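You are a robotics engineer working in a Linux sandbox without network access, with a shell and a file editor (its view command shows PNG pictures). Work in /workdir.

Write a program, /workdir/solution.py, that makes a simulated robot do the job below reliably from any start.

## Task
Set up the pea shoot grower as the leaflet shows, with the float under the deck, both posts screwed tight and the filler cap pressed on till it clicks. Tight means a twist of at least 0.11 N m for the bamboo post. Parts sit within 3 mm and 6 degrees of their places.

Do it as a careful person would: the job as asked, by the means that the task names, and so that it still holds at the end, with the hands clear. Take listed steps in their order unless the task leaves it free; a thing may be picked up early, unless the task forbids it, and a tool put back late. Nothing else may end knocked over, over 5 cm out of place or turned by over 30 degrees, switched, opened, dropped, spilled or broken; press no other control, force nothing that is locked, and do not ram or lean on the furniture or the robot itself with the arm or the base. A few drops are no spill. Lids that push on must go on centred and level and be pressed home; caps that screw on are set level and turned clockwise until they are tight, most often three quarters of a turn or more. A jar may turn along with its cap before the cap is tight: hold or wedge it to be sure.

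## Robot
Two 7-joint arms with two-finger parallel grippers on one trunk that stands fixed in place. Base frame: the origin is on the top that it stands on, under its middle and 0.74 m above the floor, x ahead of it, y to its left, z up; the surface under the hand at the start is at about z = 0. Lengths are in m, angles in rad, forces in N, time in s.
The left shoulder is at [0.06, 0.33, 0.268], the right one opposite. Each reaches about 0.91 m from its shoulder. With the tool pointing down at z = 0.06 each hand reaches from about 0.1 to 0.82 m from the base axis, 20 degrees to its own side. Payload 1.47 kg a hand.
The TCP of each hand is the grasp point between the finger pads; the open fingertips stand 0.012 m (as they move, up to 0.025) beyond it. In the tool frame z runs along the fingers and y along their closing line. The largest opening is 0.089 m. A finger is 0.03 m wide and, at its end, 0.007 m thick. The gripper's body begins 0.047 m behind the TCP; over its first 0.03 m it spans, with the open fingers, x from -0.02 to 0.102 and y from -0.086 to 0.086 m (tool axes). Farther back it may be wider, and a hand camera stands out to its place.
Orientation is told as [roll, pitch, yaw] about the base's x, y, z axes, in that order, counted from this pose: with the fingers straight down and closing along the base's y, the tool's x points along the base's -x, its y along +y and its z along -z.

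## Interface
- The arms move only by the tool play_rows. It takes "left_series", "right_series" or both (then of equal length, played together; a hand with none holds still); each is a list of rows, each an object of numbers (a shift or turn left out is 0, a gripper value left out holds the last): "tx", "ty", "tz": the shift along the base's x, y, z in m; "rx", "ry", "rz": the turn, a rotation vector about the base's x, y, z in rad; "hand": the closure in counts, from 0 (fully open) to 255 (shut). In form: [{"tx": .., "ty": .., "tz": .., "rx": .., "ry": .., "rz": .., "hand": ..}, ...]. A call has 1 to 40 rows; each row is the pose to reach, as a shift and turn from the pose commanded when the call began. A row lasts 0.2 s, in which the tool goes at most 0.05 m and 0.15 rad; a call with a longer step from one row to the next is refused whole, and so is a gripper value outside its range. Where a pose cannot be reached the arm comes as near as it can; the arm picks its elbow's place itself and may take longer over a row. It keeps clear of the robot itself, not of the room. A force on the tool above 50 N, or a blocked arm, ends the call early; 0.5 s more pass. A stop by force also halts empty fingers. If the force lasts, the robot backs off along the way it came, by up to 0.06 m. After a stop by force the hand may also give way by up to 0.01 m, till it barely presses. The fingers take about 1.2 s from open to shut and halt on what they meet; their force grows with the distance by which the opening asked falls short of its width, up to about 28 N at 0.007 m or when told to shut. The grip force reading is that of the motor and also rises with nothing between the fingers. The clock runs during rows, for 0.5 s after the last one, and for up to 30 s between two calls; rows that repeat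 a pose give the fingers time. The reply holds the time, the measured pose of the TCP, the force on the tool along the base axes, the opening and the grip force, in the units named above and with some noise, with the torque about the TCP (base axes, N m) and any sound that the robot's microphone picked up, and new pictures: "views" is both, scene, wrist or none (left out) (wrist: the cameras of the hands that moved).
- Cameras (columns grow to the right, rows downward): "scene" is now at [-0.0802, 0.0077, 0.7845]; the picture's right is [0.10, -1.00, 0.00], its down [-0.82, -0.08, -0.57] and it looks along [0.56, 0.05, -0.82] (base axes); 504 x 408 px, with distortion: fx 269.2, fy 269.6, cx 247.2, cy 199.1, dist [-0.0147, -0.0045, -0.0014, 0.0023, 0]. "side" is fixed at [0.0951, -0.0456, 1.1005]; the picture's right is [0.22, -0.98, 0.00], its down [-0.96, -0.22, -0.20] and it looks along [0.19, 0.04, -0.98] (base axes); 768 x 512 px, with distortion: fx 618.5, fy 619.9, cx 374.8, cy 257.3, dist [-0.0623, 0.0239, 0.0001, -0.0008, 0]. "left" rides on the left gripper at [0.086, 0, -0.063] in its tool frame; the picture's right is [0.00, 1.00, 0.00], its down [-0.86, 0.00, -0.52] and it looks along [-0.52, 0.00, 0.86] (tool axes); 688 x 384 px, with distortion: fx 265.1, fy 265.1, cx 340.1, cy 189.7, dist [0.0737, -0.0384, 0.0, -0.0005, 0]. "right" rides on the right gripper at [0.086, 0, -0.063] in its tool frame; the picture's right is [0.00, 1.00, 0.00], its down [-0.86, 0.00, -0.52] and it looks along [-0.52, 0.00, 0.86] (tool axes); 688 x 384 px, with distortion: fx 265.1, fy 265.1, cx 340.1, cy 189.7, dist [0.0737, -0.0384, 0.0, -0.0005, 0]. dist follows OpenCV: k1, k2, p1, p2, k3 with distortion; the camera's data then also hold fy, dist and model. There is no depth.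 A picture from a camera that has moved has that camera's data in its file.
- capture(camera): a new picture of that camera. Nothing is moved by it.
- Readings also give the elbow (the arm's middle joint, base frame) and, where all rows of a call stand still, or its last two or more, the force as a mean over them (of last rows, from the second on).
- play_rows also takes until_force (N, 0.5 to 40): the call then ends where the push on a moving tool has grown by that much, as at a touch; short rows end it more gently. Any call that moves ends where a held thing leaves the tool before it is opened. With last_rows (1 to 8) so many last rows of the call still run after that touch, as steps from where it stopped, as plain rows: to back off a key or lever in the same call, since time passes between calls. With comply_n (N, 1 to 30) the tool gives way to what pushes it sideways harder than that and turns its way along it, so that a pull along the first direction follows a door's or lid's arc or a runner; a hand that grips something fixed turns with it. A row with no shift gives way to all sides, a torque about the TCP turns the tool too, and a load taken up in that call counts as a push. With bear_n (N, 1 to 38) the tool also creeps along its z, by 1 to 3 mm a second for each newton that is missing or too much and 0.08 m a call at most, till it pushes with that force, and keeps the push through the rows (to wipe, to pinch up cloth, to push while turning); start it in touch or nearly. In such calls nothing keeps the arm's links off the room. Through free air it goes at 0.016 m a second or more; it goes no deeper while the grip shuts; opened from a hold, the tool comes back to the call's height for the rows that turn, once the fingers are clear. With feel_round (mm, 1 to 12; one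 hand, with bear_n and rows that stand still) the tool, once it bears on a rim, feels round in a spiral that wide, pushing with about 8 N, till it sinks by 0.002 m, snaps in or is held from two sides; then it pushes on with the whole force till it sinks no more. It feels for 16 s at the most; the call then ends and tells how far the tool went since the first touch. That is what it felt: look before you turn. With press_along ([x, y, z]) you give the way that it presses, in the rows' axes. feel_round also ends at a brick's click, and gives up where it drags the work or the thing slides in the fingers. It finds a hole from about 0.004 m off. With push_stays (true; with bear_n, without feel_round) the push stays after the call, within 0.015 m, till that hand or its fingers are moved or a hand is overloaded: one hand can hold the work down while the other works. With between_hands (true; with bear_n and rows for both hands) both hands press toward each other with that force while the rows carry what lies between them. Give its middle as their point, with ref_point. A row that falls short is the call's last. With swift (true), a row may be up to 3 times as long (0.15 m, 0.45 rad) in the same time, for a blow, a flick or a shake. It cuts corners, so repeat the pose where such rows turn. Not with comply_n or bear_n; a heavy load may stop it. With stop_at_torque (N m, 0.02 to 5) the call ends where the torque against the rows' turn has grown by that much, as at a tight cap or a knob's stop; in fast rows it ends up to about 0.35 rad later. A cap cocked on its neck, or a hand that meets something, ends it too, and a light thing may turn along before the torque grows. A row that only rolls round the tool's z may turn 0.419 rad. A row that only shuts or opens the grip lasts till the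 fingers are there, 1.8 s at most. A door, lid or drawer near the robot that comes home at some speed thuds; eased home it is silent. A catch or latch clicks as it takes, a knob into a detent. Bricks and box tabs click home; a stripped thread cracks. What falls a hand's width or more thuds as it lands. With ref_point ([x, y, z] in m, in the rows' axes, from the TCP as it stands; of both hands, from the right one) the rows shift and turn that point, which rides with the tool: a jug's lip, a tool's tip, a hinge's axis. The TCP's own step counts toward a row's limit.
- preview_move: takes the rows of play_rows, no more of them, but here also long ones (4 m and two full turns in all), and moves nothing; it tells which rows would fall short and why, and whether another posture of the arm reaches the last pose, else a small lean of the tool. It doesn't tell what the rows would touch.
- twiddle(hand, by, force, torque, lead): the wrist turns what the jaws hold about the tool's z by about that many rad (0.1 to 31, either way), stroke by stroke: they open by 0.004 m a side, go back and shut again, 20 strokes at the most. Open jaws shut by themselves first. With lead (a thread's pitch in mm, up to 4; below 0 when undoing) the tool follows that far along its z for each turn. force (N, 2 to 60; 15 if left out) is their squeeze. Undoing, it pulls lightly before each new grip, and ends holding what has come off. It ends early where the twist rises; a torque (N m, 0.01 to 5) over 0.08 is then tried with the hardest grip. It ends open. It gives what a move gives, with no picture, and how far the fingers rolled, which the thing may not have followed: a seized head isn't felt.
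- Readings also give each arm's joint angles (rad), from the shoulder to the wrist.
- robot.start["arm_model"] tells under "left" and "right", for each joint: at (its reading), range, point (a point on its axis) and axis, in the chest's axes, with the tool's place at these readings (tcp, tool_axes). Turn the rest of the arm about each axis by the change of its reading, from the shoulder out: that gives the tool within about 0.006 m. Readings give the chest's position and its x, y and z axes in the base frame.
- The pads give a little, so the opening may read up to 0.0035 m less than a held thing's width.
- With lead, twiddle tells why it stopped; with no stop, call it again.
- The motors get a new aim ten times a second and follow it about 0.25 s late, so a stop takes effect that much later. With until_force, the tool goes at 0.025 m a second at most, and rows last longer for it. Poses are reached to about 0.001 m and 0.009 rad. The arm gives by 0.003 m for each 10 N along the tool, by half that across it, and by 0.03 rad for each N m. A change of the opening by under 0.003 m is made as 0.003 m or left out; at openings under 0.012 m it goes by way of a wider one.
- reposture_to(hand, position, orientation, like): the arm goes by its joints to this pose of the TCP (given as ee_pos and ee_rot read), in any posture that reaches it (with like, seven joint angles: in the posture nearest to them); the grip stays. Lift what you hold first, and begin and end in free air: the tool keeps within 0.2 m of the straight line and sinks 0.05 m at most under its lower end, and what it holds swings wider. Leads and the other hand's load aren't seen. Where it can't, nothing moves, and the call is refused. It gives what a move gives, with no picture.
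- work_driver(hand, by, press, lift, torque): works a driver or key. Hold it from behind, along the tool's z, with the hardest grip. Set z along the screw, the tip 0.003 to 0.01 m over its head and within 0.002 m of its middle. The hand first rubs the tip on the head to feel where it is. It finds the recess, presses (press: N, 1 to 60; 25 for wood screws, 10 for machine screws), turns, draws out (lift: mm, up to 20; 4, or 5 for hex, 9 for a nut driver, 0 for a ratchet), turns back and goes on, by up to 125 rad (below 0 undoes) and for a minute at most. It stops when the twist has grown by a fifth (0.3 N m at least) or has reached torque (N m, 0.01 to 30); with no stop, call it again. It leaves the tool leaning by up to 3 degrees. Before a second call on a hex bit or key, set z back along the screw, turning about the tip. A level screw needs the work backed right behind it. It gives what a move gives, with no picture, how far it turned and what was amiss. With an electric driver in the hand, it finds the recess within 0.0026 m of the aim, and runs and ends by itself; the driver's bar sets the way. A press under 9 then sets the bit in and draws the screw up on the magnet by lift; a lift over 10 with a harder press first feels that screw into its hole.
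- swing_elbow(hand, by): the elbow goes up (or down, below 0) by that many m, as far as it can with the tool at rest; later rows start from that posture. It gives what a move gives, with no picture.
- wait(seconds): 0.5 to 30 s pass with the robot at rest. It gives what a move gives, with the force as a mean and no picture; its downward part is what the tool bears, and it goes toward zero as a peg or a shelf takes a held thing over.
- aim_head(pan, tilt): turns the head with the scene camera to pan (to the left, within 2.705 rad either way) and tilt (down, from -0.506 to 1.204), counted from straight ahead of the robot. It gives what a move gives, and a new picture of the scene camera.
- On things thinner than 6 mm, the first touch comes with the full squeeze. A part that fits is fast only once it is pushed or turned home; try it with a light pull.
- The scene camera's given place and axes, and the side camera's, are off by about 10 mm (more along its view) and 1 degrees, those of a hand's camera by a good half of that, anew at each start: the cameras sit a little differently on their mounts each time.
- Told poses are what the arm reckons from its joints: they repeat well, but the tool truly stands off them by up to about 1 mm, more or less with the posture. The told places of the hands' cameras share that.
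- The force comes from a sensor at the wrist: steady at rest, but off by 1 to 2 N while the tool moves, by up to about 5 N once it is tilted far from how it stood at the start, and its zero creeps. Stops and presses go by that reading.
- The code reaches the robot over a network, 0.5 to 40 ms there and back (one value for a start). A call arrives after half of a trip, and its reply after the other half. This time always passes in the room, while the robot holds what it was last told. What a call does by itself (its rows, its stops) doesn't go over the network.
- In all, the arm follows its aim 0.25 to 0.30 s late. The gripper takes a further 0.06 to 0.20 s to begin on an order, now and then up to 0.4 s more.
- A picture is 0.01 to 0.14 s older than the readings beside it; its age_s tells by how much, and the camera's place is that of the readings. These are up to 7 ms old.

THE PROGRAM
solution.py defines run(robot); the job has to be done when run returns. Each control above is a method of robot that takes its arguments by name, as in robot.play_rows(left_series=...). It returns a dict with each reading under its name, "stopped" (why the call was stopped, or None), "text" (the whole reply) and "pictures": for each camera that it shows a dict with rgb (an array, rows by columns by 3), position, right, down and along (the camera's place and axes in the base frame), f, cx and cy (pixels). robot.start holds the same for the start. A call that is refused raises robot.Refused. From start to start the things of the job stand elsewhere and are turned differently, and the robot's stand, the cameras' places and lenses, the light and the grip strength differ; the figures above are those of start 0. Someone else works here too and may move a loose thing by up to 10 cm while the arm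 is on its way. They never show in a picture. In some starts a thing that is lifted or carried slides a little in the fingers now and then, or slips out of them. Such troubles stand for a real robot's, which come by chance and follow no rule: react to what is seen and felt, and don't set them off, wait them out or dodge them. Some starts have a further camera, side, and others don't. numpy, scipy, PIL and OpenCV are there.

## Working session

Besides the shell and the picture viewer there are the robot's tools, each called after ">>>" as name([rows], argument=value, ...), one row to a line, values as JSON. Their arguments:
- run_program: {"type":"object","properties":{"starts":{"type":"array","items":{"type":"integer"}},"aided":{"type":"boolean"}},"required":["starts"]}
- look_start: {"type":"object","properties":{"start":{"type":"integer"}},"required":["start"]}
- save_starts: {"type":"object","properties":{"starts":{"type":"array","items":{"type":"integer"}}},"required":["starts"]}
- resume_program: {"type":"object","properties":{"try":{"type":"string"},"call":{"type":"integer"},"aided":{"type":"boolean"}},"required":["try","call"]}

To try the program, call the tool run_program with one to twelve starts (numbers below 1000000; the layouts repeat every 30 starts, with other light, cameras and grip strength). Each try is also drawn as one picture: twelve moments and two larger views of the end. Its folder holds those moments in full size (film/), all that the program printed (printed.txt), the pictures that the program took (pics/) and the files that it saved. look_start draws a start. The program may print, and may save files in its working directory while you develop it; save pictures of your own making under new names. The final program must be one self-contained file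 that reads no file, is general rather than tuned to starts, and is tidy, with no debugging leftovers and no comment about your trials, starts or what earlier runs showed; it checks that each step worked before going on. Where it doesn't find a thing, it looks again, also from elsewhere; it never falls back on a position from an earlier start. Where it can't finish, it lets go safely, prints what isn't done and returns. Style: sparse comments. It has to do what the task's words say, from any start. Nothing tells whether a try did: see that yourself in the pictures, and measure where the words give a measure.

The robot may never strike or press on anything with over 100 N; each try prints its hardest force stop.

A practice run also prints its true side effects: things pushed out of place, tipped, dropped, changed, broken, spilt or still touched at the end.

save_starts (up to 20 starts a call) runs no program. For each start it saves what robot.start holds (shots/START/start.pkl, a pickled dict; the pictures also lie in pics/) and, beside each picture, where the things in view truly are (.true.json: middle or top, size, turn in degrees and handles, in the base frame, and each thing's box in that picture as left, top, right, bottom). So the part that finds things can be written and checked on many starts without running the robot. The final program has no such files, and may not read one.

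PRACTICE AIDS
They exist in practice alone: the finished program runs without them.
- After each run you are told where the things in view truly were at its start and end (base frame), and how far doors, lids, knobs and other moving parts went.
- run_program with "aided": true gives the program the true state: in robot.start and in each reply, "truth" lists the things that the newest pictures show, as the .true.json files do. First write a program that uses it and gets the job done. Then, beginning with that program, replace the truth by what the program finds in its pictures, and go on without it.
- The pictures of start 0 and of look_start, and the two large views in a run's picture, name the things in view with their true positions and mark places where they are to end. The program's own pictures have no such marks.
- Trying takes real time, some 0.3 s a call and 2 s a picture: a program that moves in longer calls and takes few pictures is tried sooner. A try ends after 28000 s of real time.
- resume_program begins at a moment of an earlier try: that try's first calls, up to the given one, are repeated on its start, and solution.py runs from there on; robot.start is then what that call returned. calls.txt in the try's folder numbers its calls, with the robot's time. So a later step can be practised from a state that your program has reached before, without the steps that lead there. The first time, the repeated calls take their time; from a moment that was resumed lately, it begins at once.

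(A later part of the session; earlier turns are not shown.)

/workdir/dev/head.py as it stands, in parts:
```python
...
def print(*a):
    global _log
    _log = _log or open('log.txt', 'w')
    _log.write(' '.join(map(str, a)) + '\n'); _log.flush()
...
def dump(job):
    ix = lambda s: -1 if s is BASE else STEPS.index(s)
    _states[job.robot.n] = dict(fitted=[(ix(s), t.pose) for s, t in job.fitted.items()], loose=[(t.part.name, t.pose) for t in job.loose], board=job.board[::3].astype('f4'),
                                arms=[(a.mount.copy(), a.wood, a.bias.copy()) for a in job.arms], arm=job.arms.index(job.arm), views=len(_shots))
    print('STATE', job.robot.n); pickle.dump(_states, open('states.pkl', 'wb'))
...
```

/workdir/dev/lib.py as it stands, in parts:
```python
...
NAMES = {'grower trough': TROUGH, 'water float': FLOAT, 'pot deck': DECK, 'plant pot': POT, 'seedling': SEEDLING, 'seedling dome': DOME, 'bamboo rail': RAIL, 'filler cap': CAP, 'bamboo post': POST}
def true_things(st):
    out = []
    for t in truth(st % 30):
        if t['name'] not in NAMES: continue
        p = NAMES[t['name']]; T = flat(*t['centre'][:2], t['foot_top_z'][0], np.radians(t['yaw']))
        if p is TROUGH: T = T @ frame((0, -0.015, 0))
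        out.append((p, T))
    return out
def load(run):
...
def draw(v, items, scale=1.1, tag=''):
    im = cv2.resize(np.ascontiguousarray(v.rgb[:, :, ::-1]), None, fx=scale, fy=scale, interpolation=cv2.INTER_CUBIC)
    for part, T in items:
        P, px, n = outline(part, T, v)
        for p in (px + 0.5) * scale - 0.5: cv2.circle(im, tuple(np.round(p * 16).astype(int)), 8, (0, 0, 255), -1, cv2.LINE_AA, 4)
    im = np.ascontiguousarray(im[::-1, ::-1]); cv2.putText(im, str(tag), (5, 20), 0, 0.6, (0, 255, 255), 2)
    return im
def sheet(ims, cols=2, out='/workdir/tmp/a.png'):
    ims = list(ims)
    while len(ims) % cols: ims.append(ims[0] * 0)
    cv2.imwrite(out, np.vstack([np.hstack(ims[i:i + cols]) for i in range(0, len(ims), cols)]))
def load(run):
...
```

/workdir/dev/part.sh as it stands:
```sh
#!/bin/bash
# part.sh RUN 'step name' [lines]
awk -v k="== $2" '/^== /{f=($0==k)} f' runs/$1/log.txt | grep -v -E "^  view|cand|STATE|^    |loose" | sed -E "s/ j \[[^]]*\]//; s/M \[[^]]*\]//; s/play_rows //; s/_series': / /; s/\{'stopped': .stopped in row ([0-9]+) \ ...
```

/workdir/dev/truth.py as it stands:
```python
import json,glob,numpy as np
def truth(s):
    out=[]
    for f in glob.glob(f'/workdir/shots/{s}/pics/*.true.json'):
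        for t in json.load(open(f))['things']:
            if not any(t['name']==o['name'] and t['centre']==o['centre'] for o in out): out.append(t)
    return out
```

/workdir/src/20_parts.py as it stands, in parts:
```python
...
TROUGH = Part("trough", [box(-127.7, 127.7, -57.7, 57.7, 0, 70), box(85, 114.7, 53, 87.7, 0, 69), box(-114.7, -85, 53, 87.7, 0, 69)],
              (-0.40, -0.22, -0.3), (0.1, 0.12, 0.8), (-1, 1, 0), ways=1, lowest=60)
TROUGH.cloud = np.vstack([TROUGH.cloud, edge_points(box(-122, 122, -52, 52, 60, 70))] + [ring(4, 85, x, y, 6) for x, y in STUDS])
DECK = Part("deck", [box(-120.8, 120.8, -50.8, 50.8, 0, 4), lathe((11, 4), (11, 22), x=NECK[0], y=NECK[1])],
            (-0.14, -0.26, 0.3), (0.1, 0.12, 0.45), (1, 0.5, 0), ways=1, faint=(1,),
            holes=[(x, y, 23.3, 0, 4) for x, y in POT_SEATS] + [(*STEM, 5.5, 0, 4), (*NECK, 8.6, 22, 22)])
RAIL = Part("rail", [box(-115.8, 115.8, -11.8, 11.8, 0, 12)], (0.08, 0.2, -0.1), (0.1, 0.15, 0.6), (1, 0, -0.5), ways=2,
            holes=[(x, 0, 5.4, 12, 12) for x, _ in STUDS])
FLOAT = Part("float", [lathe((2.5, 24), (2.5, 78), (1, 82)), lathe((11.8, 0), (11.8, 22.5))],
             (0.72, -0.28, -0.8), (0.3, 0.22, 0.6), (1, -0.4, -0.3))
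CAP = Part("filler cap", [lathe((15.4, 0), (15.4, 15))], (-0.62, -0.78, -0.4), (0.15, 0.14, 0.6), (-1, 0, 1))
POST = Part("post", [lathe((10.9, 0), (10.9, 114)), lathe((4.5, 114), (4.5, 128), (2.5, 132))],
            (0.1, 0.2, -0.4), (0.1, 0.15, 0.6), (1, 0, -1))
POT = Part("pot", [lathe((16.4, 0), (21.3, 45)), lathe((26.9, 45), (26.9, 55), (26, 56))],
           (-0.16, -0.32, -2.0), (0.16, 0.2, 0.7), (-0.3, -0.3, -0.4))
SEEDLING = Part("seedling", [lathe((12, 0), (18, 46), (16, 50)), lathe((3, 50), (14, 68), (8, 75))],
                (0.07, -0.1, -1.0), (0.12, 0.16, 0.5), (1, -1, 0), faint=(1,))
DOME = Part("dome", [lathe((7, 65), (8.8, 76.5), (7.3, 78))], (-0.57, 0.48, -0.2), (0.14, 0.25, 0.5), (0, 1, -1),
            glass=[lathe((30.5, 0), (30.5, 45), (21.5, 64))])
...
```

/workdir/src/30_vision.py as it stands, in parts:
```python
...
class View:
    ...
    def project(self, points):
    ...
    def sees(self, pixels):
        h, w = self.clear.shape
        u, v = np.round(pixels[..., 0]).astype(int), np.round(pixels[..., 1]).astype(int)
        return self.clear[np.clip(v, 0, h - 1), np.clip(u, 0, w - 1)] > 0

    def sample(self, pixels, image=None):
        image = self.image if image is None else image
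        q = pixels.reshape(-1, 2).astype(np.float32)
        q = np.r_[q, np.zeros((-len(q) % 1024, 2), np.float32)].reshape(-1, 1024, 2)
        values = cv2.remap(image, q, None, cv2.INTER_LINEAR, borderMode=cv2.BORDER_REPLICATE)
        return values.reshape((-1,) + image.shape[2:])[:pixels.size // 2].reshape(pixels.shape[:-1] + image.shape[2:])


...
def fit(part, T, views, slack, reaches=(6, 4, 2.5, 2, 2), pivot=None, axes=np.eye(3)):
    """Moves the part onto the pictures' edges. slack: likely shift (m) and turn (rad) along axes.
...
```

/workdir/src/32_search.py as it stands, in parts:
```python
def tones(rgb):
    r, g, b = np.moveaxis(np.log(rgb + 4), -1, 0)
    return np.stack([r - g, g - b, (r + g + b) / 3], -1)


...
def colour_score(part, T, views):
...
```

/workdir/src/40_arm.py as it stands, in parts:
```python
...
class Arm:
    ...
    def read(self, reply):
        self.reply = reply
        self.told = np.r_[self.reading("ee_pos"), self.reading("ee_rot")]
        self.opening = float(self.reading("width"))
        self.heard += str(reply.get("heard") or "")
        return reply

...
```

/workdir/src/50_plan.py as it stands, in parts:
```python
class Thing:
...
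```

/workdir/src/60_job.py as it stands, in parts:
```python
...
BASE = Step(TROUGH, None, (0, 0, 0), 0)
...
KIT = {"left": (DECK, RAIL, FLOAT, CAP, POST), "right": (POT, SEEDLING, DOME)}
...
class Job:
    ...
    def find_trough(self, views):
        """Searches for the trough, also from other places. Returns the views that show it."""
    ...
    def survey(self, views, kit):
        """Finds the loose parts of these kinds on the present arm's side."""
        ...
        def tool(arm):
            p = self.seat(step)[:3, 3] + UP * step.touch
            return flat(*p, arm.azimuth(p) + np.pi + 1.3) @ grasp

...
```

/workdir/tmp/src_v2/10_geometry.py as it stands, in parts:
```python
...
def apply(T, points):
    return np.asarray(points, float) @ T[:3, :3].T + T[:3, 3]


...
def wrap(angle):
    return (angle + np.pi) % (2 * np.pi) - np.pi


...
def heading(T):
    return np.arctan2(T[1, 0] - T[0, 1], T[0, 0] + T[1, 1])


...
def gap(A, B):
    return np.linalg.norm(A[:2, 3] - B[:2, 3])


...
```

```bash
cd /workdir && cat tmp/m5.py; echo ------; cat tmp/m6.py; echo -----; cat tmp/sv2.py; echo ----; cat tmp/acc.py; dev/part.sh 024_start65 seedling 200 | grep -n -E "seedling:|lowered|STOP|close look|plan|in hand" | head -60
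```

```text
exec(open('/workdir/tmp/m4.py').read().split("def one")[0])
def slides(run):
    V=load(run); out=[]
    for part in (FLOAT,CAP,POST,POT,SEEDLING,DOME,RAIL,DECK):
        zs=[]
        for k,l in views_of(run,part.name,'in hand'):
            v=V[k]; t=truth_of(v,part,apply(v.tool,(0,0,0.03)))
            if t: zs.append('%.0f(%s%s)'%((v.tool[2,3]-t[0]['centre'][2])*1000, l.split('[')[1].split(']')[0].split()[2], ' t%d'%t[0]['tilt'] if t[0].get('tilt') else ''))
        out.append(part.name[:4]+' '+' '.join(zs))
    return run[-2:]+' | '.join(out)
def data(run):
    V=load(run); out=[]
    for part in (CAP,DOME):
        for key in ('close look','in hand'):
            for k,l in views_of(run,part.name,key)[:3]:
                v=V[k]; t=truth_of(v,part,apply(v.tool,(0,0,0.04)))
                if t and t[0].get('tilt',0)<=1 and np.linalg.norm(np.array(t[0]['centre'])[:2]-v.tool[:2,3])<0.03: v.reply=None; out.append((part.name,key,v,true_pose(t[0],part),t[0]['size']))
    return out
with Pool(2) as P:
    print('\n'.join(P.map(slides,RUNS))); D=sum(P.map(data,RUNS),[])
pickle.dump([(n,k,v,T) for n,k,v,T,s in D],open('tmp/capdome.pkl','wb')); print({n:s for n,k,v,T,s in D})
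def ev(part):
    o=''
    for key in ('close look','in hand'):
        r=[]
        for n,k,v,T,_ in D:
            if n==part.name and k==key:
                F,s=fit(part,T,[v],[0.004,0.004,0.004,0,0,0],(4,3,2,2,2)); r.append(np.r_[(F-T)[:3,3]@spin(UP*facing(v.tool))*1000,s])
        o+=' %s %s'%(key,np.median(r,0))
    return o
for r,h in [(15.4,15),(15.1,15),(15.1,14.5),(14.9,14.5),(15.1,14)]:
    print('cap',r,h,ev(Part('filler cap',[lathe((r,0),(r,h))],CAP.colour,CAP.spread,CAP.hue)))
for prof in [((7,65),(8.8,76.5),(7.3,78)),((7,66),(8.8,76.5),(7.3,78)),((7,67),(8.8,76.5),(7.3,78)),((7,66),(8.8,77.5),(7.3,79)),((7,64),(8.8,76),(7.3,77))]:
    print('dome',prof,ev(Part('dome',[lathe(*prof)],DOME.colour,DOME.spread,DOME.hue)))
------
exec(open('/workdir/tmp/m5.py').read().split("def data")[0])
RUNS=[r for r in sorted(os.listdir('runs')) if r[:3] in ('016',)]
with Pool(2) as P: print('\n'.join(P.map(slides,RUNS)))
-----
exec(open('/workdir/dev/lib.py').read())
import os
from multiprocessing import Pool
RUNS=[r for r in sorted(os.listdir('/workdir/runs')) if r[:3] in sys.argv[1:]]
class R:
    start={f'{s}_{k}':v for s in('left','right') for k,v in dict(ee_pos=[0,0,0],ee_rot=[0,0,0],width=.08).items()}
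def one(run):
    t0=time.process_time()
    V=load(run); st=int(run.split('start')[1]); job=Job(R()); tt=true_things(st); out=run
    for arm in job.arms[::-1]:
        job.arm=arm
        vs=[v for v in V[:22] if v.side==arm.side]
        job.find_trough(vs[:1]); T=[T for p,T in tt if p is TROUGH][0]
        out+=' tr %.1f'%(gap(T,job.fitted[BASE].pose)*1000)
        job.survey([v for v in vs if abs(v.tool[1,3])>0.3][:2],KIT[arm.side])
    out+=' | '+' '.join('%s %.0f'%(p.name[:2],min([gap(T,t.pose)*1000 for t in job.loose if t.part is p],default=999)) for p,T in tt if p is not TROUGH)
    return out+' cpu %.0f'%(time.process_time()-t0)
if __name__=='__main__':
  with Pool(2) as P: print('\n'.join(P.map(one,RUNS)))
----
exec(open('/workdir/dev/lib.py').read())
import re, collections
res=collections.defaultdict(list)
for run in sys.argv[1:]:
    V=load(run); last=None; part=None
    for l in open(f'runs/{run}/log.txt'):
        if l.startswith('== '): part=l[3:].strip()
        m=re.match(r'  view (\d+)',l)
        if m: last=int(m[1])
        if 'CHECK flat' in l: res[part].append(np.array(l[l.index('[')+1:l.index('|')].split(),float)[:2])
for k,v in res.items():
    v=np.array(v); d=np.linalg.norm(v,axis=1); print(k,len(v),'mean',v.mean(0),'rms %.2f p90 %.2f max %.2f'%(np.sqrt((d**2).mean()),np.percentile(d,90),d.max()))
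2:  plan 1.39 right [251.1 -194.9 66.4 y 180.0 tilt 16.93,-0.00] [311.4 75.2 109.8 | yaw 118.3 tilt 8.02,-14.91]
5:  close look [246.1 -194.9 3.7 y 0.0 tilt 0.00,0.00] share 1.00 colour 0.43 moved 0.4
13:  in hand [-0.1  0.1 -0. ] [0.  0.1 0. ] share 0.61
19:  lowered to [0.5 0.3 -0.0 y -15.1 tilt 0.34,0.12]
27:  plan 0.94 right [237.5 -278.5 67.2 y -165.0 tilt 8.27,2.22] [361.8 26.3 108.6 | yaw -121.5 tilt 4.48,7.30]
29:  close look [234.8 -279.2 3.8 y 0.0 tilt 0.00,0.00] share 1.00 colour 0.44 moved 0.5
37:  in hand [-0.4  0.1 -0.1] [ 0.  -0.3 -0. ] share 0.62
43:  lowered to [-0.5 0.8 0.1 y 90.3 tilt -0.01,-0.32]
51:  plan 1.65 right [227.3 -360.9 66.1 y -150.0 tilt 14.66,8.47] [408.7 -29.8 110.1 | yaw -31.7 tilt -14.40,8.90]
53:  close look [222.8 -364.0 3.5 y 0.0 tilt 0.00,0.00] share 1.00 colour 0.52 moved 0.9
61:  in hand [-0.  0.  0.] [ 0.  0. -0.] share 0.00
62:seedling: it is not in the fingers as it should be
74:  plan 1.36 left [534.2 441.1 66.7 y 150.0 tilt 14.66,-8.47] [408.8 -34.6 109.4 | yaw 43.2 tilt -12.34,-11.59]
76:  close look [530.2 443.4 4.0 y 0.0 tilt 0.00,0.00] share 0.00 colour 0.08 moved 0.0
77:seedling: it is no longer where it was seen
90:  plan 1.37 left [534.4 446.7 66.6 y -165.0 tilt 16.36,4.38] [408.8 -34.9 109.5 | yaw 43.2 tilt -12.35,-11.59]
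92:  close look [529.9 445.5 4.0 y 0.0 tilt 0.00,0.00] share 0.00 colour 0.05 moved 0.0
93:seedling: it is no longer where it was seen
107:  plan 1.36 left [530.2 436.5 66.6 y 90.0 tilt -0.00,-16.93] [408.7 -34.8 109.3 | yaw 43.2 tilt -12.35,-11.59]
109:  close look [531.7 441.6 4.0 y 0.0 tilt 0.00,0.00] share 0.10 colour 0.07 moved 1.6
110:seedling: it is no longer where it was seen
123:  plan 1.42 left [532.5 444.9 66.6 y -120.0 tilt 8.47,14.66] [408.5 -34.9 109.3 | yaw 43.2 tilt -12.35,-11.58]
125:  close look [530.2 440.9 3.9 y 0.0 tilt 0.00,0.00] share 0.00 colour 0.11 moved 0.0
126:seedling: it is no longer where it was seen
140:  plan 1.48 left [529.0 446.0 66.6 y -75.0 tilt -4.38,16.36] [408.9 -34.7 109.5 | yaw 43.2 tilt -12.34,-11.59]
142:  close look [530.7 441.8 4.0 y 0.0 tilt 0.00,0.00] share 0.16 colour 0.21 moved 0.6
143:seedling: it is no longer where it was seen
```

```bash
cd /workdir && awk -v k="== filler cap" '/^== /{f=($0==k)} f' runs/024_start65/log.txt | grep -v -E "^  view|cand|STATE|^    |loose" | sed -E "s/M \[[^]]*\]//; s/play_rows //; s/_series': / /" | cut -c1-420 | awk 'NR<=8 || /filler cap:/{c=7} c>0{print; c--}'; cat runs/024_start65/printed.txt | head -30
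```

```text
== filler cap
  plan 0.16 left [254.1 249.8 34.3 | yaw 165.0 tilt 0.00,0.00] [299.0 20.1 106.4 | yaw 133.4 tilt 0.00,0.00]
#53 t139 {'left 21, 'views': 'wrist'} -> [0.2536, 0.2486, 0.0654] [0.002, -0.005, 2.88] F [0.1, -0.05, 0.25]  w 0.0451 0.0 j [ 0.4 -0.7  0.   3.1  0.   0.7  0.1] 
  close look [253.3 249.6 3.6 | yaw 0.0 tilt 0.00,0.00] share 0.92 colour 0.51 moved 0.8
#54 t139 {'left 1} -> [0.2531, 0.248, 0.0535] [-0.004, 0.002, 2.88] F [0.0, -0.3, -0.1]  w 0.0451 0.0 j [ 0.4 -0.6  0.   3.1  0.   0.6  0.1] 
#55 t141 {'left 6, 'until_force': 4} -> [0.2531, 0.2499, 0.0334] [0.005, 0.005, 2.88] F [-0.1, -0.3, 0.4]  w 0.0451 0.1 j [ 0.2 -0.5  0.3  3.2  0.3  0.5 -0. ] 
#56 t143 {'left 2} -> [0.2532, 0.2498, 0.0334] [0.005, 0.005, 2.88] F [-0.09, -0.27, 0.57]  w 0.0304 27.8 j [ 0.2 -0.5  0.3  3.2  0.3  0.5 -0. ] 
#57 t147 {'left 17, 'views': 'wrist'} -> [0.2978, 0.0188, 0.1286] [0.002, -0.003, 2.329] F [0.04, -0.33, -0.2]  w 0.0304 27.8 j [ 0.4 -0.1  0.5  2.5  0.1  0.8  0. ] 
  in hand [-2.3  0.1  2.8] [-0.  -1.9  0. ] share 0.98
  track trough [348.4 14.4 0.3 | yaw -46.7 tilt 0.00,0.00] share 0.84 moved 0.5
  track deck [1.0 -1.4 -0.0 | yaw -0.0 tilt 0.00,0.00] share 0.81 moved 0.5
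#58 t148 {'left 3, 'views': 'wrist'} -> [0.3001, 0.0186, 0.1319] [0.005, 0.038, 2.328] F [-0.04, -0.35, -0.08]  w 0.0304 27.6 j [ 0.4 -0.2  0.5  2.5  0.1  0.7  0. ] 
  in hand [-0.2  0.1  0. ] [-0. -0.  0.] share 0.96
  track trough [348.4 14.0 0.2 | yaw -46.7 tilt 0.00,0.00] share 0.82 moved 0.4
filler cap: it does not go onto its seat
#74 t178 {'left 14} -> [0.2549, 0.2485, 0.0609] [-0.002, 0.045, 2.882] F [0.1, 0.0, 0.4]  w 0.0304 27.6 j [ 0.2 -0.7  0.4  3.2  0.4  0.7 -0.1] 
#75 t179 {'left 1} -> [0.255, 0.2489, 0.0626] [0.016, 0.042, 2.881] F [0.1, -0.1, 0.1]  w 0.0304 28.2 j [ 0.2 -0.7  0.4  3.2  0.4  0.7 -0.1] 
#76 t180 {'left 23, 'until_force': 3.5} -> [0.2558, 0.2487, 0.0601] [0.014, 0.044, 2.881] F [0.6, -0.1, 0.5]  w 0.0304 27.7 j [ 0.2 -0.7  0.4  3.2  0.4  0.6 -0.1] {'left hand out of reach, approached as far as the arm can': "row 4 (row 4: the arm would meet the robot's body; short by 0.003 m and 0.0 rad)"}
  lowered to [0.8 -0.3 23.8 | yaw 0.0 tilt 0.03,0.63]
#77 t181 {'left 2} -> [0.2558, 0.2487, 0.0601] [0.014, 0.044, 2.881] F [0.55, -0.16, 0.42]  w 0.0396 0.1 j [ 0.2 -0.7  0.4  3.2  0.4  0.6 -0.1] 
#78 t183 {'left 5, 'views': 'wrist'} -> [0.2552, 0.2479, 0.1038] [0.014, 0.044, 2.881] F [-0.33, -0.26, 0.32]  w 0.0396 0.0 j [ 0.1 -0.9  0.4  3.1  0.4  0.9 -0.1] 
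filler cap: the fingers did not get there
#88 t204 {'left 4} -> [0.2625, 0.2399, 0.0896] [0.0, 0.003, -2.615] F [-0.5, -0.4, 0.4]  w 0.0449 0.1 j [ 0.  -0.8  0.5  3.   0.5  0.8  0.6] 
#89 t207 {'left 9, 'views': 'wrist'} -> [0.3995, 0.3279, 0.28] [-0.005, -0.005, 2.901] F [0.24, -0.31, 0.38]  w 0.0883 0.0 j [-0.1 -0.5  0.1  2.3  0.   1.3 -0.3] 
#90 t210 {'left 14, 'views': 'wrist'} -> [0.3294, 0.3285, 0.2808] [0.007, 0.398, 1.571] F [-0.04, -0.33, 0.52]  w 0.0883 0.0 j [ 0.2 -0.8 -0.4  2.5  0.1  1.4 -1.7] 
#92 t215 {'left 11, 'views': 'wrist'} -> [0.381, 0.0443, 0.1735] [-0.002, 0.503, 0.754] F [0.27, -0.77, 0.4]  w 0.0883 0.1 j [ 0.8  0.  -0.3  2.2  0.5  1.1 -2.2] 
  track trough [348.1 14.0 -0.0 | yaw -46.6 tilt 0.00,0.00] share 0.96 moved 0.2
  track deck [0.8 -0.9 -0.0 | yaw 0.0 tilt 0.00,0.00] share 0.96 moved 0.0
t175 filler cap: it does not go onto its seat
t203 filler cap: the fingers did not get there
t625 seedling: it is not in the fingers as it should be
t664 seedling: it is no longer where it was seen
t707 seedling: it is no longer where it was seen
t754 seedling: it is no longer where it was seen
t796 seedling: it is no longer where it was seen
t843 seedling: it is no longer where it was seen
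Stopped: gave up on the seedling. Not done: 5
real 1321 cpu 43
```

```bash
cd /workdir && sed -i 's/lathe((15.4, 0), (15.4, 15))/lathe((15.1, 0), (15.1, 15))/; s/lathe((7, 65), (8.8, 76.5), (7.3, 78))/lathe((7, 64), (8.8, 76), (7.3, 77))/' src/20_parts.py && time OMP_NUM_THREADS=1 python3 tmp/sv2.py 024
```

```text
multiprocessing.pool.RemoteTraceback: 
"""
Traceback (most recent call last):
  File "/workdir/tmp/sv2.py", line 13, in one
    job.find_trough(vs[:1]); T=[T for p,T in tt if p is TROUGH][0]
    ~~~~~~~~~~~~~~~^^^^^^^^
  File "/workdir/src/60_job.py", line 102, in find_trough
    views = self.overview(viewpoints) or views
            ~~~~~~~~~~~~~^^^^^^^^^^^^
  File "/workdir/src/60_job.py", line 68, in overview
    return [self.visit(self.arm.viewpoint(*p)) for p in viewpoints]
            ~~~~~~~~~~^^^^^^^^^^^^^^^^^^^^^^^^
  File "/workdir/src/60_job.py", line 65, in visit
    return self.arm.look(*self.way(goal, opening), opening=opening)
           ~~~~~~~~~~~~~^^^^^^^^^^^^^^^^^^^^^^^^^^^^^^^^^^^^^^^^^^^
  File "/workdir/src/40_arm.py", line 129, in look
    self.move(*(targets or [self.pose]), hold=2, views="wrist", **options)
    ~~~~~~~~~^^^^^^^^^^^^^^^^^^^^^^^^^^^^^^^^^^^^^^^^^^^^^^^^^^^^^^^^^^^^^
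  File "/workdir/src/40_arm.py", line 99, in move
    return self.follow(poses[:-1] + [poses[-1]] * hold, **options)
           ~~~~~~~~~~~^^^^^^^^^^^^^^^^^^^^^^^^^^^^^^^^^^^^^^^^^^^^
  File "/workdir/src/40_arm.py", line 88, in follow
    if self.play(rows, **({"views": views} if views and not poses else {}), **options):
       ~~~~~~~~~^^^^^^^^^^^^^^^^^^^^^^^^^^^^^^^^^^^^^^^^^^^^^^^^^^^^^^^^^^^^^^^^^^^^^^
  File "/workdir/src/40_arm.py", line 76, in play
    stopped = self.read(self.robot.play_rows(**{self.side + "_series": rows}, **options))["stopped"]
                        ^^^^^^^^^^^^^^^^^^^^
AttributeError: 'R' object has no attribute 'play_rows'
"""

The above exception was the direct cause of the following exception:

Traceback (most recent call last):
  File "/workdir/tmp/sv2.py", line 19, in <module>
    with Pool(2) as P: print('\n'.join(P.map(one,RUNS)))
                                       ~~~~~^^^^^^^^^^
AttributeError: 'R' object has no attribute 'play_rows'

real	1m3.963s
user	1m45.117s
sys	0m2.756s
```

```bash
cd /workdir && for r in 39 40 41 42 43 44 45 46 65 66 68 87; do echo "-- $r: $(grep -E '^t[0-9]+ ' runs/024_start$r/printed.txt | tr '\n' ';' | cut -c1-500)"; done; grep -E "cand seedling" runs/024_start44/log.txt | head -20;  grep -E "cand seedling" runs/024_start66/log.txt | head -12
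```

```text
-- 39: t538 seedling: stopped in row 2 (right hand): the held thing left the ;t569 seedling: stopped in row 2 (right hand): the held thing left the ;t602 seedling: stopped in row 2 (right hand): the held thing left the ;
-- 40: t471 seedling: stopped in row 2 (right hand): the held thing left the ;t527 seedling: stopped in row 2 (right hand): the held thing left the ;
-- 41: t447 pot: it is no longer where it was seen;t499 seedling: stopped in row 2 (right hand): the held thing left the ;t526 seedling: stopped in row 2 (right hand): the held thing left the ;t552 seedling: it is no longer where it was seen;t583 seedling: the fingers did not close on it;t601 seedling: it is no longer where it was seen;t626 seedling: stopped in row 2 (right hand): the held thing left the ;
-- 42: t471 seedling: stopped in row 2 (right hand): the held thing left the ;t525 seedling: stopped in row 2 (right hand): the held thing left the ;t549 seedling: stopped in row 2 (right hand): the held thing left the ;t573 seedling: stopped in row 2 (right hand): the held thing left the ;t631 seedling: stopped in row 2 (right hand): the held thing left the ;t659 seedling: the fingers did not close on it;t797 rail: stopped in row 5 (left hand): the held thing left the tool;;
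-- 43: t475 seedling: stopped in row 2 (right hand): the held thing left the ;t556 seedling: stopped in row 2 (right hand): the held thing left the ;
-- 44: t154 deck: it does not go onto its seat;t575 seedling: stopped in row 2 (right hand): the held thing left the ;t619 seedling: it is not among the parts seen;t664 seedling: it is not among the parts seen;t694 seedling: it was not found;t729 seedling: it was not found;t764 seedling: it was not found;t798 seedling: it was not found;t834 seedling: it was not found;
-- 45: t506 seedling: stopped in row 2 (right hand): the held thing left the ;t572 seedling: stopped in row 2 (right hand): the held thing left the ;t658 dome: it is no longer where it was seen;t766 rail: stopped in row 4 (left hand): the held thing left the tool;;
-- 46: t510 seedling: stopped in row 2 (right hand): the held thing left the ;t537 seedling: stopped in row 2 (right hand): the held thing left the ;t602 seedling: stopped in row 2 (right hand): the held thing left the ;t654 dome: it is no longer where it was seen;
-- 65: t175 filler cap: it does not go onto its seat;t203 filler cap: the fingers did not get there;t625 seedling: it is not in the fingers as it should be;t664 seedling: it is no longer where it was seen;t707 seedling: it is no longer where it was seen;t754 seedling: it is no longer where it was seen;t796 seedling: it is no longer where it was seen;t843 seedling: it is no longer where it was seen;
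-- 66: t501 seedling: stopped in row 2 (right hand): the held thing left the ;t530 seedling: stopped in row 2 (right hand): the held thing left the ;t572 seedling: it is not among the parts seen;
-- 68: t541 seedling: stopped in row 2 (right hand): the held thing left the ;
-- 87: t542 seedling: stopped in row 2 (right hand): the held thing left the ;t692 rail: it is not in the fingers as it should be;
    cand seedling [197.4 -427.4 4.1 | yaw 0.0 tilt 0.00,0.00] share 0.98 colour 0.35
    cand seedling [480.0 -102.5 4.0 | yaw 0.0 tilt 0.00,0.00] share 0.00 colour 0.27
    cand seedling [455.0 -120.0 4.0 | yaw 0.0 tilt 0.00,0.00] share 0.00 colour 0.23
    cand seedling [422.5 -140.0 4.0 | yaw 0.0 tilt 0.00,0.00] share 0.00 colour 0.18
    cand seedling [552.5 -227.5 4.0 | yaw 0.0 tilt 0.00,0.00] share 0.00 colour 0.17
    cand seedling [176.5 -440.6 4.0 | yaw 0.0 tilt 0.00,0.00] share 0.22 colour 0.12
    cand seedling [196.9 -427.8 4.2 | yaw 0.0 tilt 0.00,0.00] share 0.96 colour 0.36
    cand seedling [457.5 -117.5 4.0 | yaw 0.0 tilt 0.00,0.00] share 0.00 colour 0.23
    cand seedling [477.5 -102.5 4.0 | yaw 0.0 tilt 0.00,0.00] share 0.00 colour 0.24
    cand seedling [247.5 -0.0 4.0 | yaw 0.0 tilt 0.00,0.00] share 0.00 colour 0.19
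    cand seedling [297.5 -30.0 4.0 | yaw 0.0 tilt 0.00,0.00] share 0.00 colour 0.23
    cand seedling [437.5 -127.5 4.0 | yaw 0.0 tilt 0.00,0.00] share 0.00 colour 0.18
    cand seedling [480.0 -100.0 4.0 | yaw 0.0 tilt 0.00,0.00] share 0.00 colour 0.24
    cand seedling [457.5 -115.0 4.0 | yaw 0.0 tilt 0.00,0.00] share 0.00 colour 0.23
    cand seedling [357.5 -157.5 4.0 | yaw 0.0 tilt 0.00,0.00] share 0.00 colour 0.14
    cand seedling [582.5 -227.5 4.0 | yaw 0.0 tilt 0.00,0.00] share 0.00 colour 0.20
    cand seedling [505.0 -222.5 4.0 | yaw 0.0 tilt 0.00,0.00] share 0.00 colour 0.18
    cand seedling [198.3 -343.2 3.7 | yaw 0.0 tilt 0.00,0.00] share 1.00 colour 0.20
    cand seedling [455.0 -105.0 4.0 | yaw 0.0 tilt 0.00,0.00] share 0.00 colour 0.19
    cand seedling [455.0 -130.0 4.0 | yaw 0.0 tilt 0.00,0.00] share 0.00 colour 0.18
    cand seedling [445.0 -67.5 4.0 | yaw 0.0 tilt 0.00,0.00] share 0.00 colour 0.13
    cand seedling [245.9 -192.3 4.5 | yaw 0.0 tilt 0.00,0.00] share 1.00 colour 0.22
    cand seedling [312.5 -75.0 4.0 | yaw 0.0 tilt 0.00,0.00] share 0.00 colour 0.17
    cand seedling [390.4 -118.2 3.8 | yaw 0.0 tilt 0.00,0.00] share 0.09 colour 0.11
    cand seedling [332.5 -82.5 4.0 | yaw 0.0 tilt 0.00,0.00] share 0.00 colour 0.19
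    cand seedling [367.5 -95.0 4.0 | yaw 0.0 tilt 0.00,0.00] share 0.00 colour 0.17
    cand seedling [245.8 -191.4 4.4 | yaw 0.0 tilt 0.00,0.00] share 0.94 colour 0.23
    cand seedling [325.0 -77.5 4.0 | yaw 0.0 tilt 0.00,0.00] share 0.00 colour 0.20
    cand seedling [445.0 -65.0 4.0 | yaw 0.0 tilt 0.00,0.00] share 0.00 colour 0.11
    cand seedling [382.5 -100.0 4.0 | yaw 0.0 tilt 0.00,0.00] share 0.00 colour 0.18
    cand seedling [305.0 -67.5 4.0 | yaw 0.0 tilt 0.00,0.00] share 0.00 colour 0.18
    cand seedling [428.2 -117.7 3.9 | yaw 0.0 tilt 0.00,0.00] share 0.09 colour 0.16
```

```bash
cd /workdir && cat > tmp/col.py <<'EOF'
exec(open('/workdir/dev/lib.py').read())
import os
from multiprocessing import Pool
RUNS=[r for r in sorted(os.listdir('/workdir/runs')) if r[:3] in sys.argv[1:]]
def one(run):
    V=load(run); st=int(run.split('start')[1]); tt=true_things(st); out={}
    for p,T in tt:
        side='left' if p in KIT['left'] or p is TROUGH else 'right'
        vs=[v for v in V[:22] if v.side==side]
        vs=vs[:1] if p is TROUGH else [v for v in vs if abs(v.tool[1,3])>0.3][:2]
        F,s=fit(p,T,vs,[0.002,0.002,0.002,0,0,0.01])
        for v in vs:
            px=v.project(apply(F,p.inner)); ok=v.sees(px)
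            if ok.sum()>20: out.setdefault(p.name,[]).append((tones(v.sample(px[ok]))-v.wood, s, colour_score(p,F,[v])))
    return run,out,[v.wood for v in V[:22:21]]
if __name__=='__main__':
    with Pool(2) as P: R=P.map(one,RUNS)
    pickle.dump(R,open('tmp/col.pkl','wb'))
    for name,p in NAMES.items():
        print(p.name,'model',p.colour,p.spread)
        rows=[]
        for run,out,w in R:
            if p.name in out:
                a=np.vstack([o[0] for o in out[p.name]]); rows.append(np.r_[np.median(a,0),1.48*np.median(np.abs(a-np.median(a,0)),0),min(o[2] for o in out[p.name])])
                if p is SEEDLING: print('    ',run,rows[-1],'wood',w[0])
        rows=np.array(rows); print('   median',np.median(rows,0),'sd',rows.std(0),'min score',rows[:,-1].min())
EOF
OMP_NUM_THREADS=1 python3 tmp/col.py 015 016 024
```

```text
trough model [-0.4  -0.22 -0.3 ] [0.1  0.12 0.8 ]
   median [-0.4  -0.3   0.13  0.04  0.03  0.16  0.54] sd [0.02 0.04 0.15 0.01 0.01 0.07 0.14] min score 0.13412869
float model [ 0.72 -0.28 -0.8 ] [0.3  0.22 0.6 ]
   median [ 0.55 -0.26 -0.56  0.24  0.08  0.22  0.41] sd [0.09 0.03 0.15 0.04 0.02 0.06 0.08] min score 0.2687813
deck model [-0.14 -0.26  0.3 ] [0.1  0.12 0.45]
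   median [-0.13 -0.25  0.39  0.01  0.02  0.13  0.76] sd [0.02 0.02 0.07 0.01 0.01 0.04 0.06] min score 0.6171512
pot model [-0.16 -0.32 -2.  ] [0.16 0.2  0.7 ]
   median [-0.15 -0.31 -1.75  0.06  0.07  0.67  0.2 ] sd [0.03 0.03 0.14 0.01 0.02 0.11 0.03] min score 0.14806688
seedling model [ 0.07 -0.1  -1.  ] [0.12 0.16 0.5 ]
     015_start0 [ 0.05 -0.07 -0.83  0.04  0.07  0.42  0.34] wood [0.26 0.41 4.9 ]
     015_start31 [-0.02 -0.16 -0.81  0.07  0.12  0.44  0.21] wood [0.31 0.43 4.56]
     015_start32 [ 0.   -0.17 -0.68  0.04  0.05  0.19  0.32] wood [0.23 0.32 4.96]
     016_start33 [-0.02 -0.18 -0.84  0.07  0.08  0.27  0.35] wood [0.21 0.29 5.09]
     016_start34 [-0.01 -0.16 -0.84  0.07  0.09  0.33  0.33] wood [0.21 0.27 5.05]
     016_start35 [-0.03 -0.21 -0.68  0.04  0.05  0.3   0.26] wood [0.27 0.4  4.8 ]
     016_start36 [ 0.02 -0.12 -0.78  0.06  0.06  0.27  0.37] wood [0.15 0.22 5.2 ]
     016_start37 [-0.02 -0.2  -0.82  0.06  0.05  0.33  0.31] wood [0.21 0.3  5.01]
     016_start38 [ 0.05 -0.12 -0.8   0.03  0.05  0.33  0.4 ] wood [0.27 0.41 4.77]
     016_start49 [ 0.01 -0.16 -0.77  0.04  0.05  0.36  0.36] wood [0.18 0.26 4.93]
     016_start57 [-0.03 -0.27 -0.74  0.04  0.05  0.29  0.22] wood [0.26 0.43 4.83]
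     024_start39 [-0.05 -0.22 -0.67  0.06  0.07  0.24  0.22] wood [0.24 0.3  4.98]
     024_start40 [ 0.01 -0.13 -0.81  0.07  0.07  0.21  0.41] wood [0.23 0.28 5.11]
     024_start41 [-0.04 -0.16 -0.34  0.03  0.04  0.19  0.18] wood [0.17 0.25 4.97]
     024_start42 [-0.02 -0.22 -0.74  0.05  0.08  0.27  0.27] wood [0.3  0.39 4.89]
     024_start43 [ 0.07 -0.05 -1.    0.05  0.09  0.39  0.41] wood [0.26 0.42 4.65]
     024_start44 [-0.08 -0.27 -0.58  0.06  0.07  0.43  0.08] wood [0.26 0.37 4.34]
     024_start45 [-0.02 -0.19 -0.73  0.06  0.09  0.28  0.24] wood [0.29 0.45 4.6 ]
     024_start46 [ 0.08 -0.05 -1.12  0.03  0.06  0.51  0.35] wood [0.23 0.41 4.86]
     024_start65 [ 0.03 -0.14 -0.88  0.04  0.06  0.32  0.44] wood [0.25 0.32 4.98]
     024_start66 [-0.09 -0.29 -0.63  0.06  0.07  0.17  0.13] wood [0.27 0.39 4.73]
     024_start68 [ 0.07 -0.08 -1.32  0.03  0.08  0.76  0.32] wood [0.26 0.39 4.69]
     024_start87 [ 0.02 -0.15 -0.57  0.04  0.06  0.29  0.27] wood [0.22 0.35 4.89]
   median [-0.01 -0.16 -0.78  0.05  0.07  0.3   0.32] sd [0.04 0.06 0.19 0.01 0.02 0.12 0.09] min score 0.07984344
dome model [-0.57  0.48 -0.2 ] [0.14 0.25 0.5 ]
   median [-0.57  0.47 -0.31  0.03  0.1   0.1   0.61] sd [0.02 0.05 0.08 0.01 0.02 0.04 0.09] min score 0.37836078
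rail model [ 0.08  0.2  -0.1 ] [0.1  0.15 0.6 ]
   median [ 0.07  0.12 -0.01  0.03  0.06  0.15  0.58] sd [0.01 0.03 0.07 0.   0.01 0.04 0.06] min score 0.41913295
filler cap model [-0.62 -0.78 -0.4 ] [0.15 0.14 0.6 ]
   median [-0.5  -0.74 -0.16  0.07  0.05  0.13  0.34] sd [0.05 0.05 0.08 0.05 0.03 0.08 0.08] min score 0.14364834
post model [ 0.1  0.2 -0.4] [0.1  0.15 0.6 ]
   median [ 0.09  0.15 -0.5   0.03  0.09  0.13  0.42] sd [0.02 0.04 0.13 0.01 0.02 0.08 0.04] min score 0.27213144
```

```bash
cd /workdir && python3 - <<'EOF'
import re
s=open('src/20_parts.py').read()
for a,b in [("(-0.40, -0.22, -0.3), (0.1, 0.12, 0.8)","(-0.40, -0.28, 0.0), (0.1, 0.12, 0.7)"),
("(-0.14, -0.26, 0.3)","(-0.13, -0.25, 0.35)"),
("(0.08, 0.2, -0.1)","(0.07, 0.14, 0.0)"),
("(0.72, -0.28, -0.8)","(0.62, -0.26, -0.6)"),
("(-0.62, -0.78, -0.4)","(-0.53, -0.75, -0.2)"),
("(0.1, 0.2, -0.4)","(0.09, 0.16, -0.45)"),
("(-0.16, -0.32, -2.0), (0.16, 0.2, 0.7)","(-0.15, -0.31, -1.85), (0.16, 0.2, 0.75)"),
("(0.07, -0.1, -1.0)","(-0.01, -0.17, -0.78)"),
("(-0.57, 0.48, -0.2)","(-0.57, 0.47, -0.3)")]:
    assert a in s,a
    s=s.replace(a,b)
open('src/20_parts.py','w').write(s)
EOF
cat > tmp/sv3.py <<'EOF'
exec(open('/workdir/dev/lib.py').read())
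import os, collections
from multiprocessing import Pool
RUNS=[r for r in sorted(os.listdir('/workdir/runs')) if r[:3] in sys.argv[1:]]
src=open('/workdir/src/32_search.py').read()
src=re.sub(r"print\('    cand'.*", "CANDS.append((part,T,share,colour))", src) if (re:=__import__('re')) else 0
CANDS=[]; exec(src)
class R:
    start={f'{s}_{k}':v for s in('left','right') for k,v in dict(ee_pos=[0,0,0],ee_rot=[0,0,0],width=.08).items()}
def one(run):
    t0=time.process_time(); CANDS.clear()
    V=load(run); st=int(run.split('start')[1]); job=Job(R()); tt=true_things(st); out=run
    for arm in job.arms[::-1]:
        job.arm=arm
        vs=[v for v in V[:24] if v.side==arm.side]; T=[T for p,T in tt if p is TROUGH][0]
        try: job.find_trough(vs[:1]); out+=' tr %.1f'%(gap(T,job.fitted[BASE].pose)*1000)
        except AttributeError: out+=' tr NONE'; job.fitted[BASE]=Thing(TROUGH,T)
        job.survey([v for v in vs if abs(v.tool[1,3])>0.3][:2],KIT[arm.side])
    out+=' | '+' '.join('%s %.0f'%(p.name[:2],min([gap(T,t.pose)*1000 for t in job.loose if t.part is p],default=999)) for p,T in tt if p is not TROUGH)
    return out+' cpu %.0f'%(time.process_time()-t0), [(p.name,min(gap(T,U) for q,U in tt if q is p)<0.006 and (p.ways>1 or min(abs(wrap(heading(T)-heading(U))) for q,U in tt if q is p)<0.1),s,c,run) for p,T,s,c in CANDS]
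if __name__=='__main__':
  with Pool(2) as P: res=P.map(one,RUNS)
  print('\n'.join(r[0] for r in res)); C=sum((r[1] for r in res),[]); pickle.dump(C,open('tmp/cands.pkl','wb'))
  for n in sorted({c[0] for c in C}):
      t=np.array([c[2:4] for c in C if c[0]==n and c[1]]); f=np.array([c[2:4] for c in C if c[0]==n and not c[1]]+[(0,0)])
      print(n,'TRUE lowest',t[np.argsort(t.prod(1))[:4]].round(2).tolist(),'FALSE best',f[np.argsort(-f.prod(1))[:5]].round(2).tolist())
EOF
time OMP_NUM_THREADS=1 python3 tmp/sv3.py 015 016 024
```

```text
015_start0 tr 0.8 tr 0.8 | fl 1 de 0 po 1 se 2 do 1 po 1 se 84 do 1 po 1 se 1 do 1 ra 1 fi 1 po 0 po 1 cpu 11
015_start31 tr 0.2 tr 1.2 | fl 1 de 1 po 1 se 1 do 1 po 1 se 0 do 1 po 1 se 1 do 1 ra 1 fi 1 po 1 po 1 cpu 10
015_start32 tr 1.0 tr 0.8 | fl 1 de 1 po 1 se 2 do 1 po 1 se 2 do 1 po 2 se 2 do 2 ra 0 fi 1 po 3 po 2 cpu 10
016_start33 tr 1.5 tr 1.4 | fl 2 de 2 po 1 se 1 do 0 po 1 se 1 do 1 po 0 se 1 do 1 ra 2 fi 2 po 2 po 3 cpu 11
016_start34 tr 0.4 tr 1.1 | fl 1 de 1 po 1 se 1 do 1 po 1 se 1 do 1 po 1 se 1 do 1 ra 1 fi 2 po 1 po 1 cpu 10
016_start35 tr 0.7 tr 1.2 | fl 2 de 1 po 1 se 2 do 1 po 2 se 1 do 1 po 2 se 2 do 1 ra 2 fi 2 po 1 po 1 cpu 10
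016_start36 tr 1.3 tr 2.2 | fl 1 de 1 po 86 se 1 do 2 po 2 se 2 do 1 po 1 se 1 do 2 ra 0 fi 1 po 1 po 1 cpu 9
016_start37 tr 1.2 tr 0.7 | fl 1 de 1 po 1 se 1 do 2 po 1 se 2 do 2 po 1 se 1 do 2 ra 1 fi 1 po 1 po 1 cpu 9
016_start38 tr 1.1 tr 1.5 | fl 1 de 2 po 1 se 1 do 1 po 0 se 1 do 0 po 1 se 1 do 1 ra 1 fi 2 po 1 po 1 cpu 8
016_start49 tr 0.8 tr 1.9 | fl 1 de 2 po 0 se 1 do 1 po 1 se 1 do 1 po 1 se 2 do 1 ra 1 fi 1 po 65 po 1 cpu 9
016_start57 tr 0.7 tr 1.4 | fl 0 de 1 po 1 se 1 do 1 po 1 se 1 do 1 po 1 se 1 do 0 ra 1 fi 1 po 0 po 0 cpu 9
024_start39 tr 0.5 tr 1.3 | fl 1 de 2 po 1 se 1 do 1 po 1 se 1 do 1 po 1 se 1 do 1 ra 2 fi 2 po 1 po 1 cpu 9
024_start40 tr 0.5 tr 0.5 | fl 1 de 1 po 1 se 1 do 1 po 1 se 1 do 1 po 1 se 0 do 0 ra 0 fi 0 po 1 po 1 cpu 9
024_start41 tr 0.5 tr 1.2 | fl 1 de 0 po 1 se 1 do 1 po 1 se 2 do 2 po 1 se 2 do 1 ra 1 fi 2 po 1 po 1 cpu 9
024_start42 tr 1.9 tr 1.3 | fl 1 de 0 po 2 se 2 do 1 po 2 se 2 do 1 po 2 se 2 do 1 ra 0 fi 1 po 1 po 1 cpu 10
024_start43 tr 1.1 tr 1.1 | fl 1 de 2 po 1 se 1 do 1 po 1 se 84 do 1 po 1 se 169 do 0 ra 1 fi 1 po 1 po 1 cpu 9
024_start44 tr 0.1 tr 0.9 | fl 1 de 2 po 1 se 83 do 1 po 1 se 1 do 1 po 2 se 1 do 1 ra 2 fi 1 po 1 po 1 cpu 9
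024_start45 tr 0.9 tr 1.2 | fl 1 de 2 po 0 se 1 do 0 po 1 se 1 do 0 po 1 se 1 do 1 ra 2 fi 3 po 2 po 2 cpu 9
024_start46 tr 0.2 tr 0.6 | fl 1 de 2 po 1 se 1 do 0 po 1 se 2 do 1 po 1 se 1 do 1 ra 2 fi 2 po 1 po 1 cpu 10
024_start65 tr 1.6 tr 1.2 | fl 1 de 1 po 2 se 2 do 1 po 2 se 2 do 1 po 1 se 2 do 2 ra 2 fi 2 po 1 po 1 cpu 10
024_start66 tr 2.5 tr 1.7 | fl 1 de 1 po 1 se 1 do 1 po 0 se 0 do 1 po 1 se 1 do 0 ra 1 fi 1 po 2 po 2 cpu 9
024_start68 tr 1.5 tr 1.2 | fl 2 de 2 po 1 se 2 do 1 po 1 se 1 do 1 po 1 se 86 do 1 ra 2 fi 2 po 2 po 2 cpu 9
024_start87 tr 1.0 tr 2.5 | fl 1 de 2 po 1 se 2 do 1 po 1 se 2 do 1 po 1 se 2 do 1 ra 1 fi 2 po 1 po 1 cpu 9
deck TRUE lowest [[0.96, 0.65], [0.98, 0.75], [0.97, 0.76], [0.92, 0.81]] FALSE best [[0.64, 0.58], [0.64, 0.58], [0.63, 0.57], [0.64, 0.56], [0.64, 0.51]]
dome TRUE lowest [[0.65, 0.72], [0.94, 0.54], [0.72, 0.75], [0.97, 0.57]] FALSE best [[0.56, 0.37], [0.49, 0.36], [0.47, 0.36], [0.75, 0.2], [0.57, 0.25]]
filler cap TRUE lowest [[1.0, 0.27], [1.0, 0.27], [0.98, 0.3], [0.98, 0.3]] FALSE best [[0.29, 0.34], [0.73, 0.12], [0.17, 0.41], [0.23, 0.3], [0.34, 0.16]]
float TRUE lowest [[0.68, 0.44], [0.77, 0.4], [0.79, 0.4], [0.66, 0.48]] FALSE best [[0.4, 0.28], [0.44, 0.25], [0.41, 0.25], [0.41, 0.23], [0.41, 0.22]]
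post TRUE lowest [[0.92, 0.41], [1.0, 0.42], [0.98, 0.43], [0.94, 0.48]] FALSE best [[0.72, 0.54], [0.65, 0.41], [0.41, 0.35], [0.4, 0.33], [0.36, 0.34]]
pot TRUE lowest [[0.29, 0.26], [0.25, 0.3], [0.55, 0.3], [0.72, 0.23]] FALSE best [[0.49, 0.32], [0.42, 0.29], [0.31, 0.3], [0.3, 0.31], [0.29, 0.31]]
rail TRUE lowest [[0.72, 0.75], [0.83, 0.74], [0.84, 0.75], [0.88, 0.74]] FALSE best [[0.69, 0.66], [0.69, 0.65], [0.68, 0.65], [0.69, 0.62], [0.67, 0.63]]
seedling TRUE lowest [[1.0, 0.2], [1.0, 0.21], [1.0, 0.22], [1.0, 0.22]] FALSE best [[0.67, 0.19], [0.54, 0.15], [0.42, 0.18], [0.28, 0.25], [0.44, 0.15]]
trough TRUE lowest [[0.9, 0.25], [0.95, 0.45], [0.99, 0.46], [0.98, 0.48]] FALSE best [[0.75, 0.53], [0.77, 0.51], [0.77, 0.51], [0.77, 0.51], [0.77, 0.51]]
real	1m56.091s
user	3m37.791s
sys	0m2.847s
```

```bash
cd /workdir && cat > tmp/v1.py <<'EOF'
exec(open('/workdir/dev/lib.py').read())
ims=[]
for run,side,part in [('016_start36','right',POT),('016_start49','left',POST),('024_start43','right',SEEDLING)]:
    V=load(run); st=int(run.split('start')[1]); tt=true_things(st)
    vs=[v for v in V[:24] if v.side==side and abs(v.tool[1,3])>0.3][:2]
    for v in vs: ims.append(draw(v,[(p,T) for p,T in tt if p is part],1.1,run))
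sheet(ims,2)
EOF
python3 tmp/v1.py
```

```text
(no output)
```

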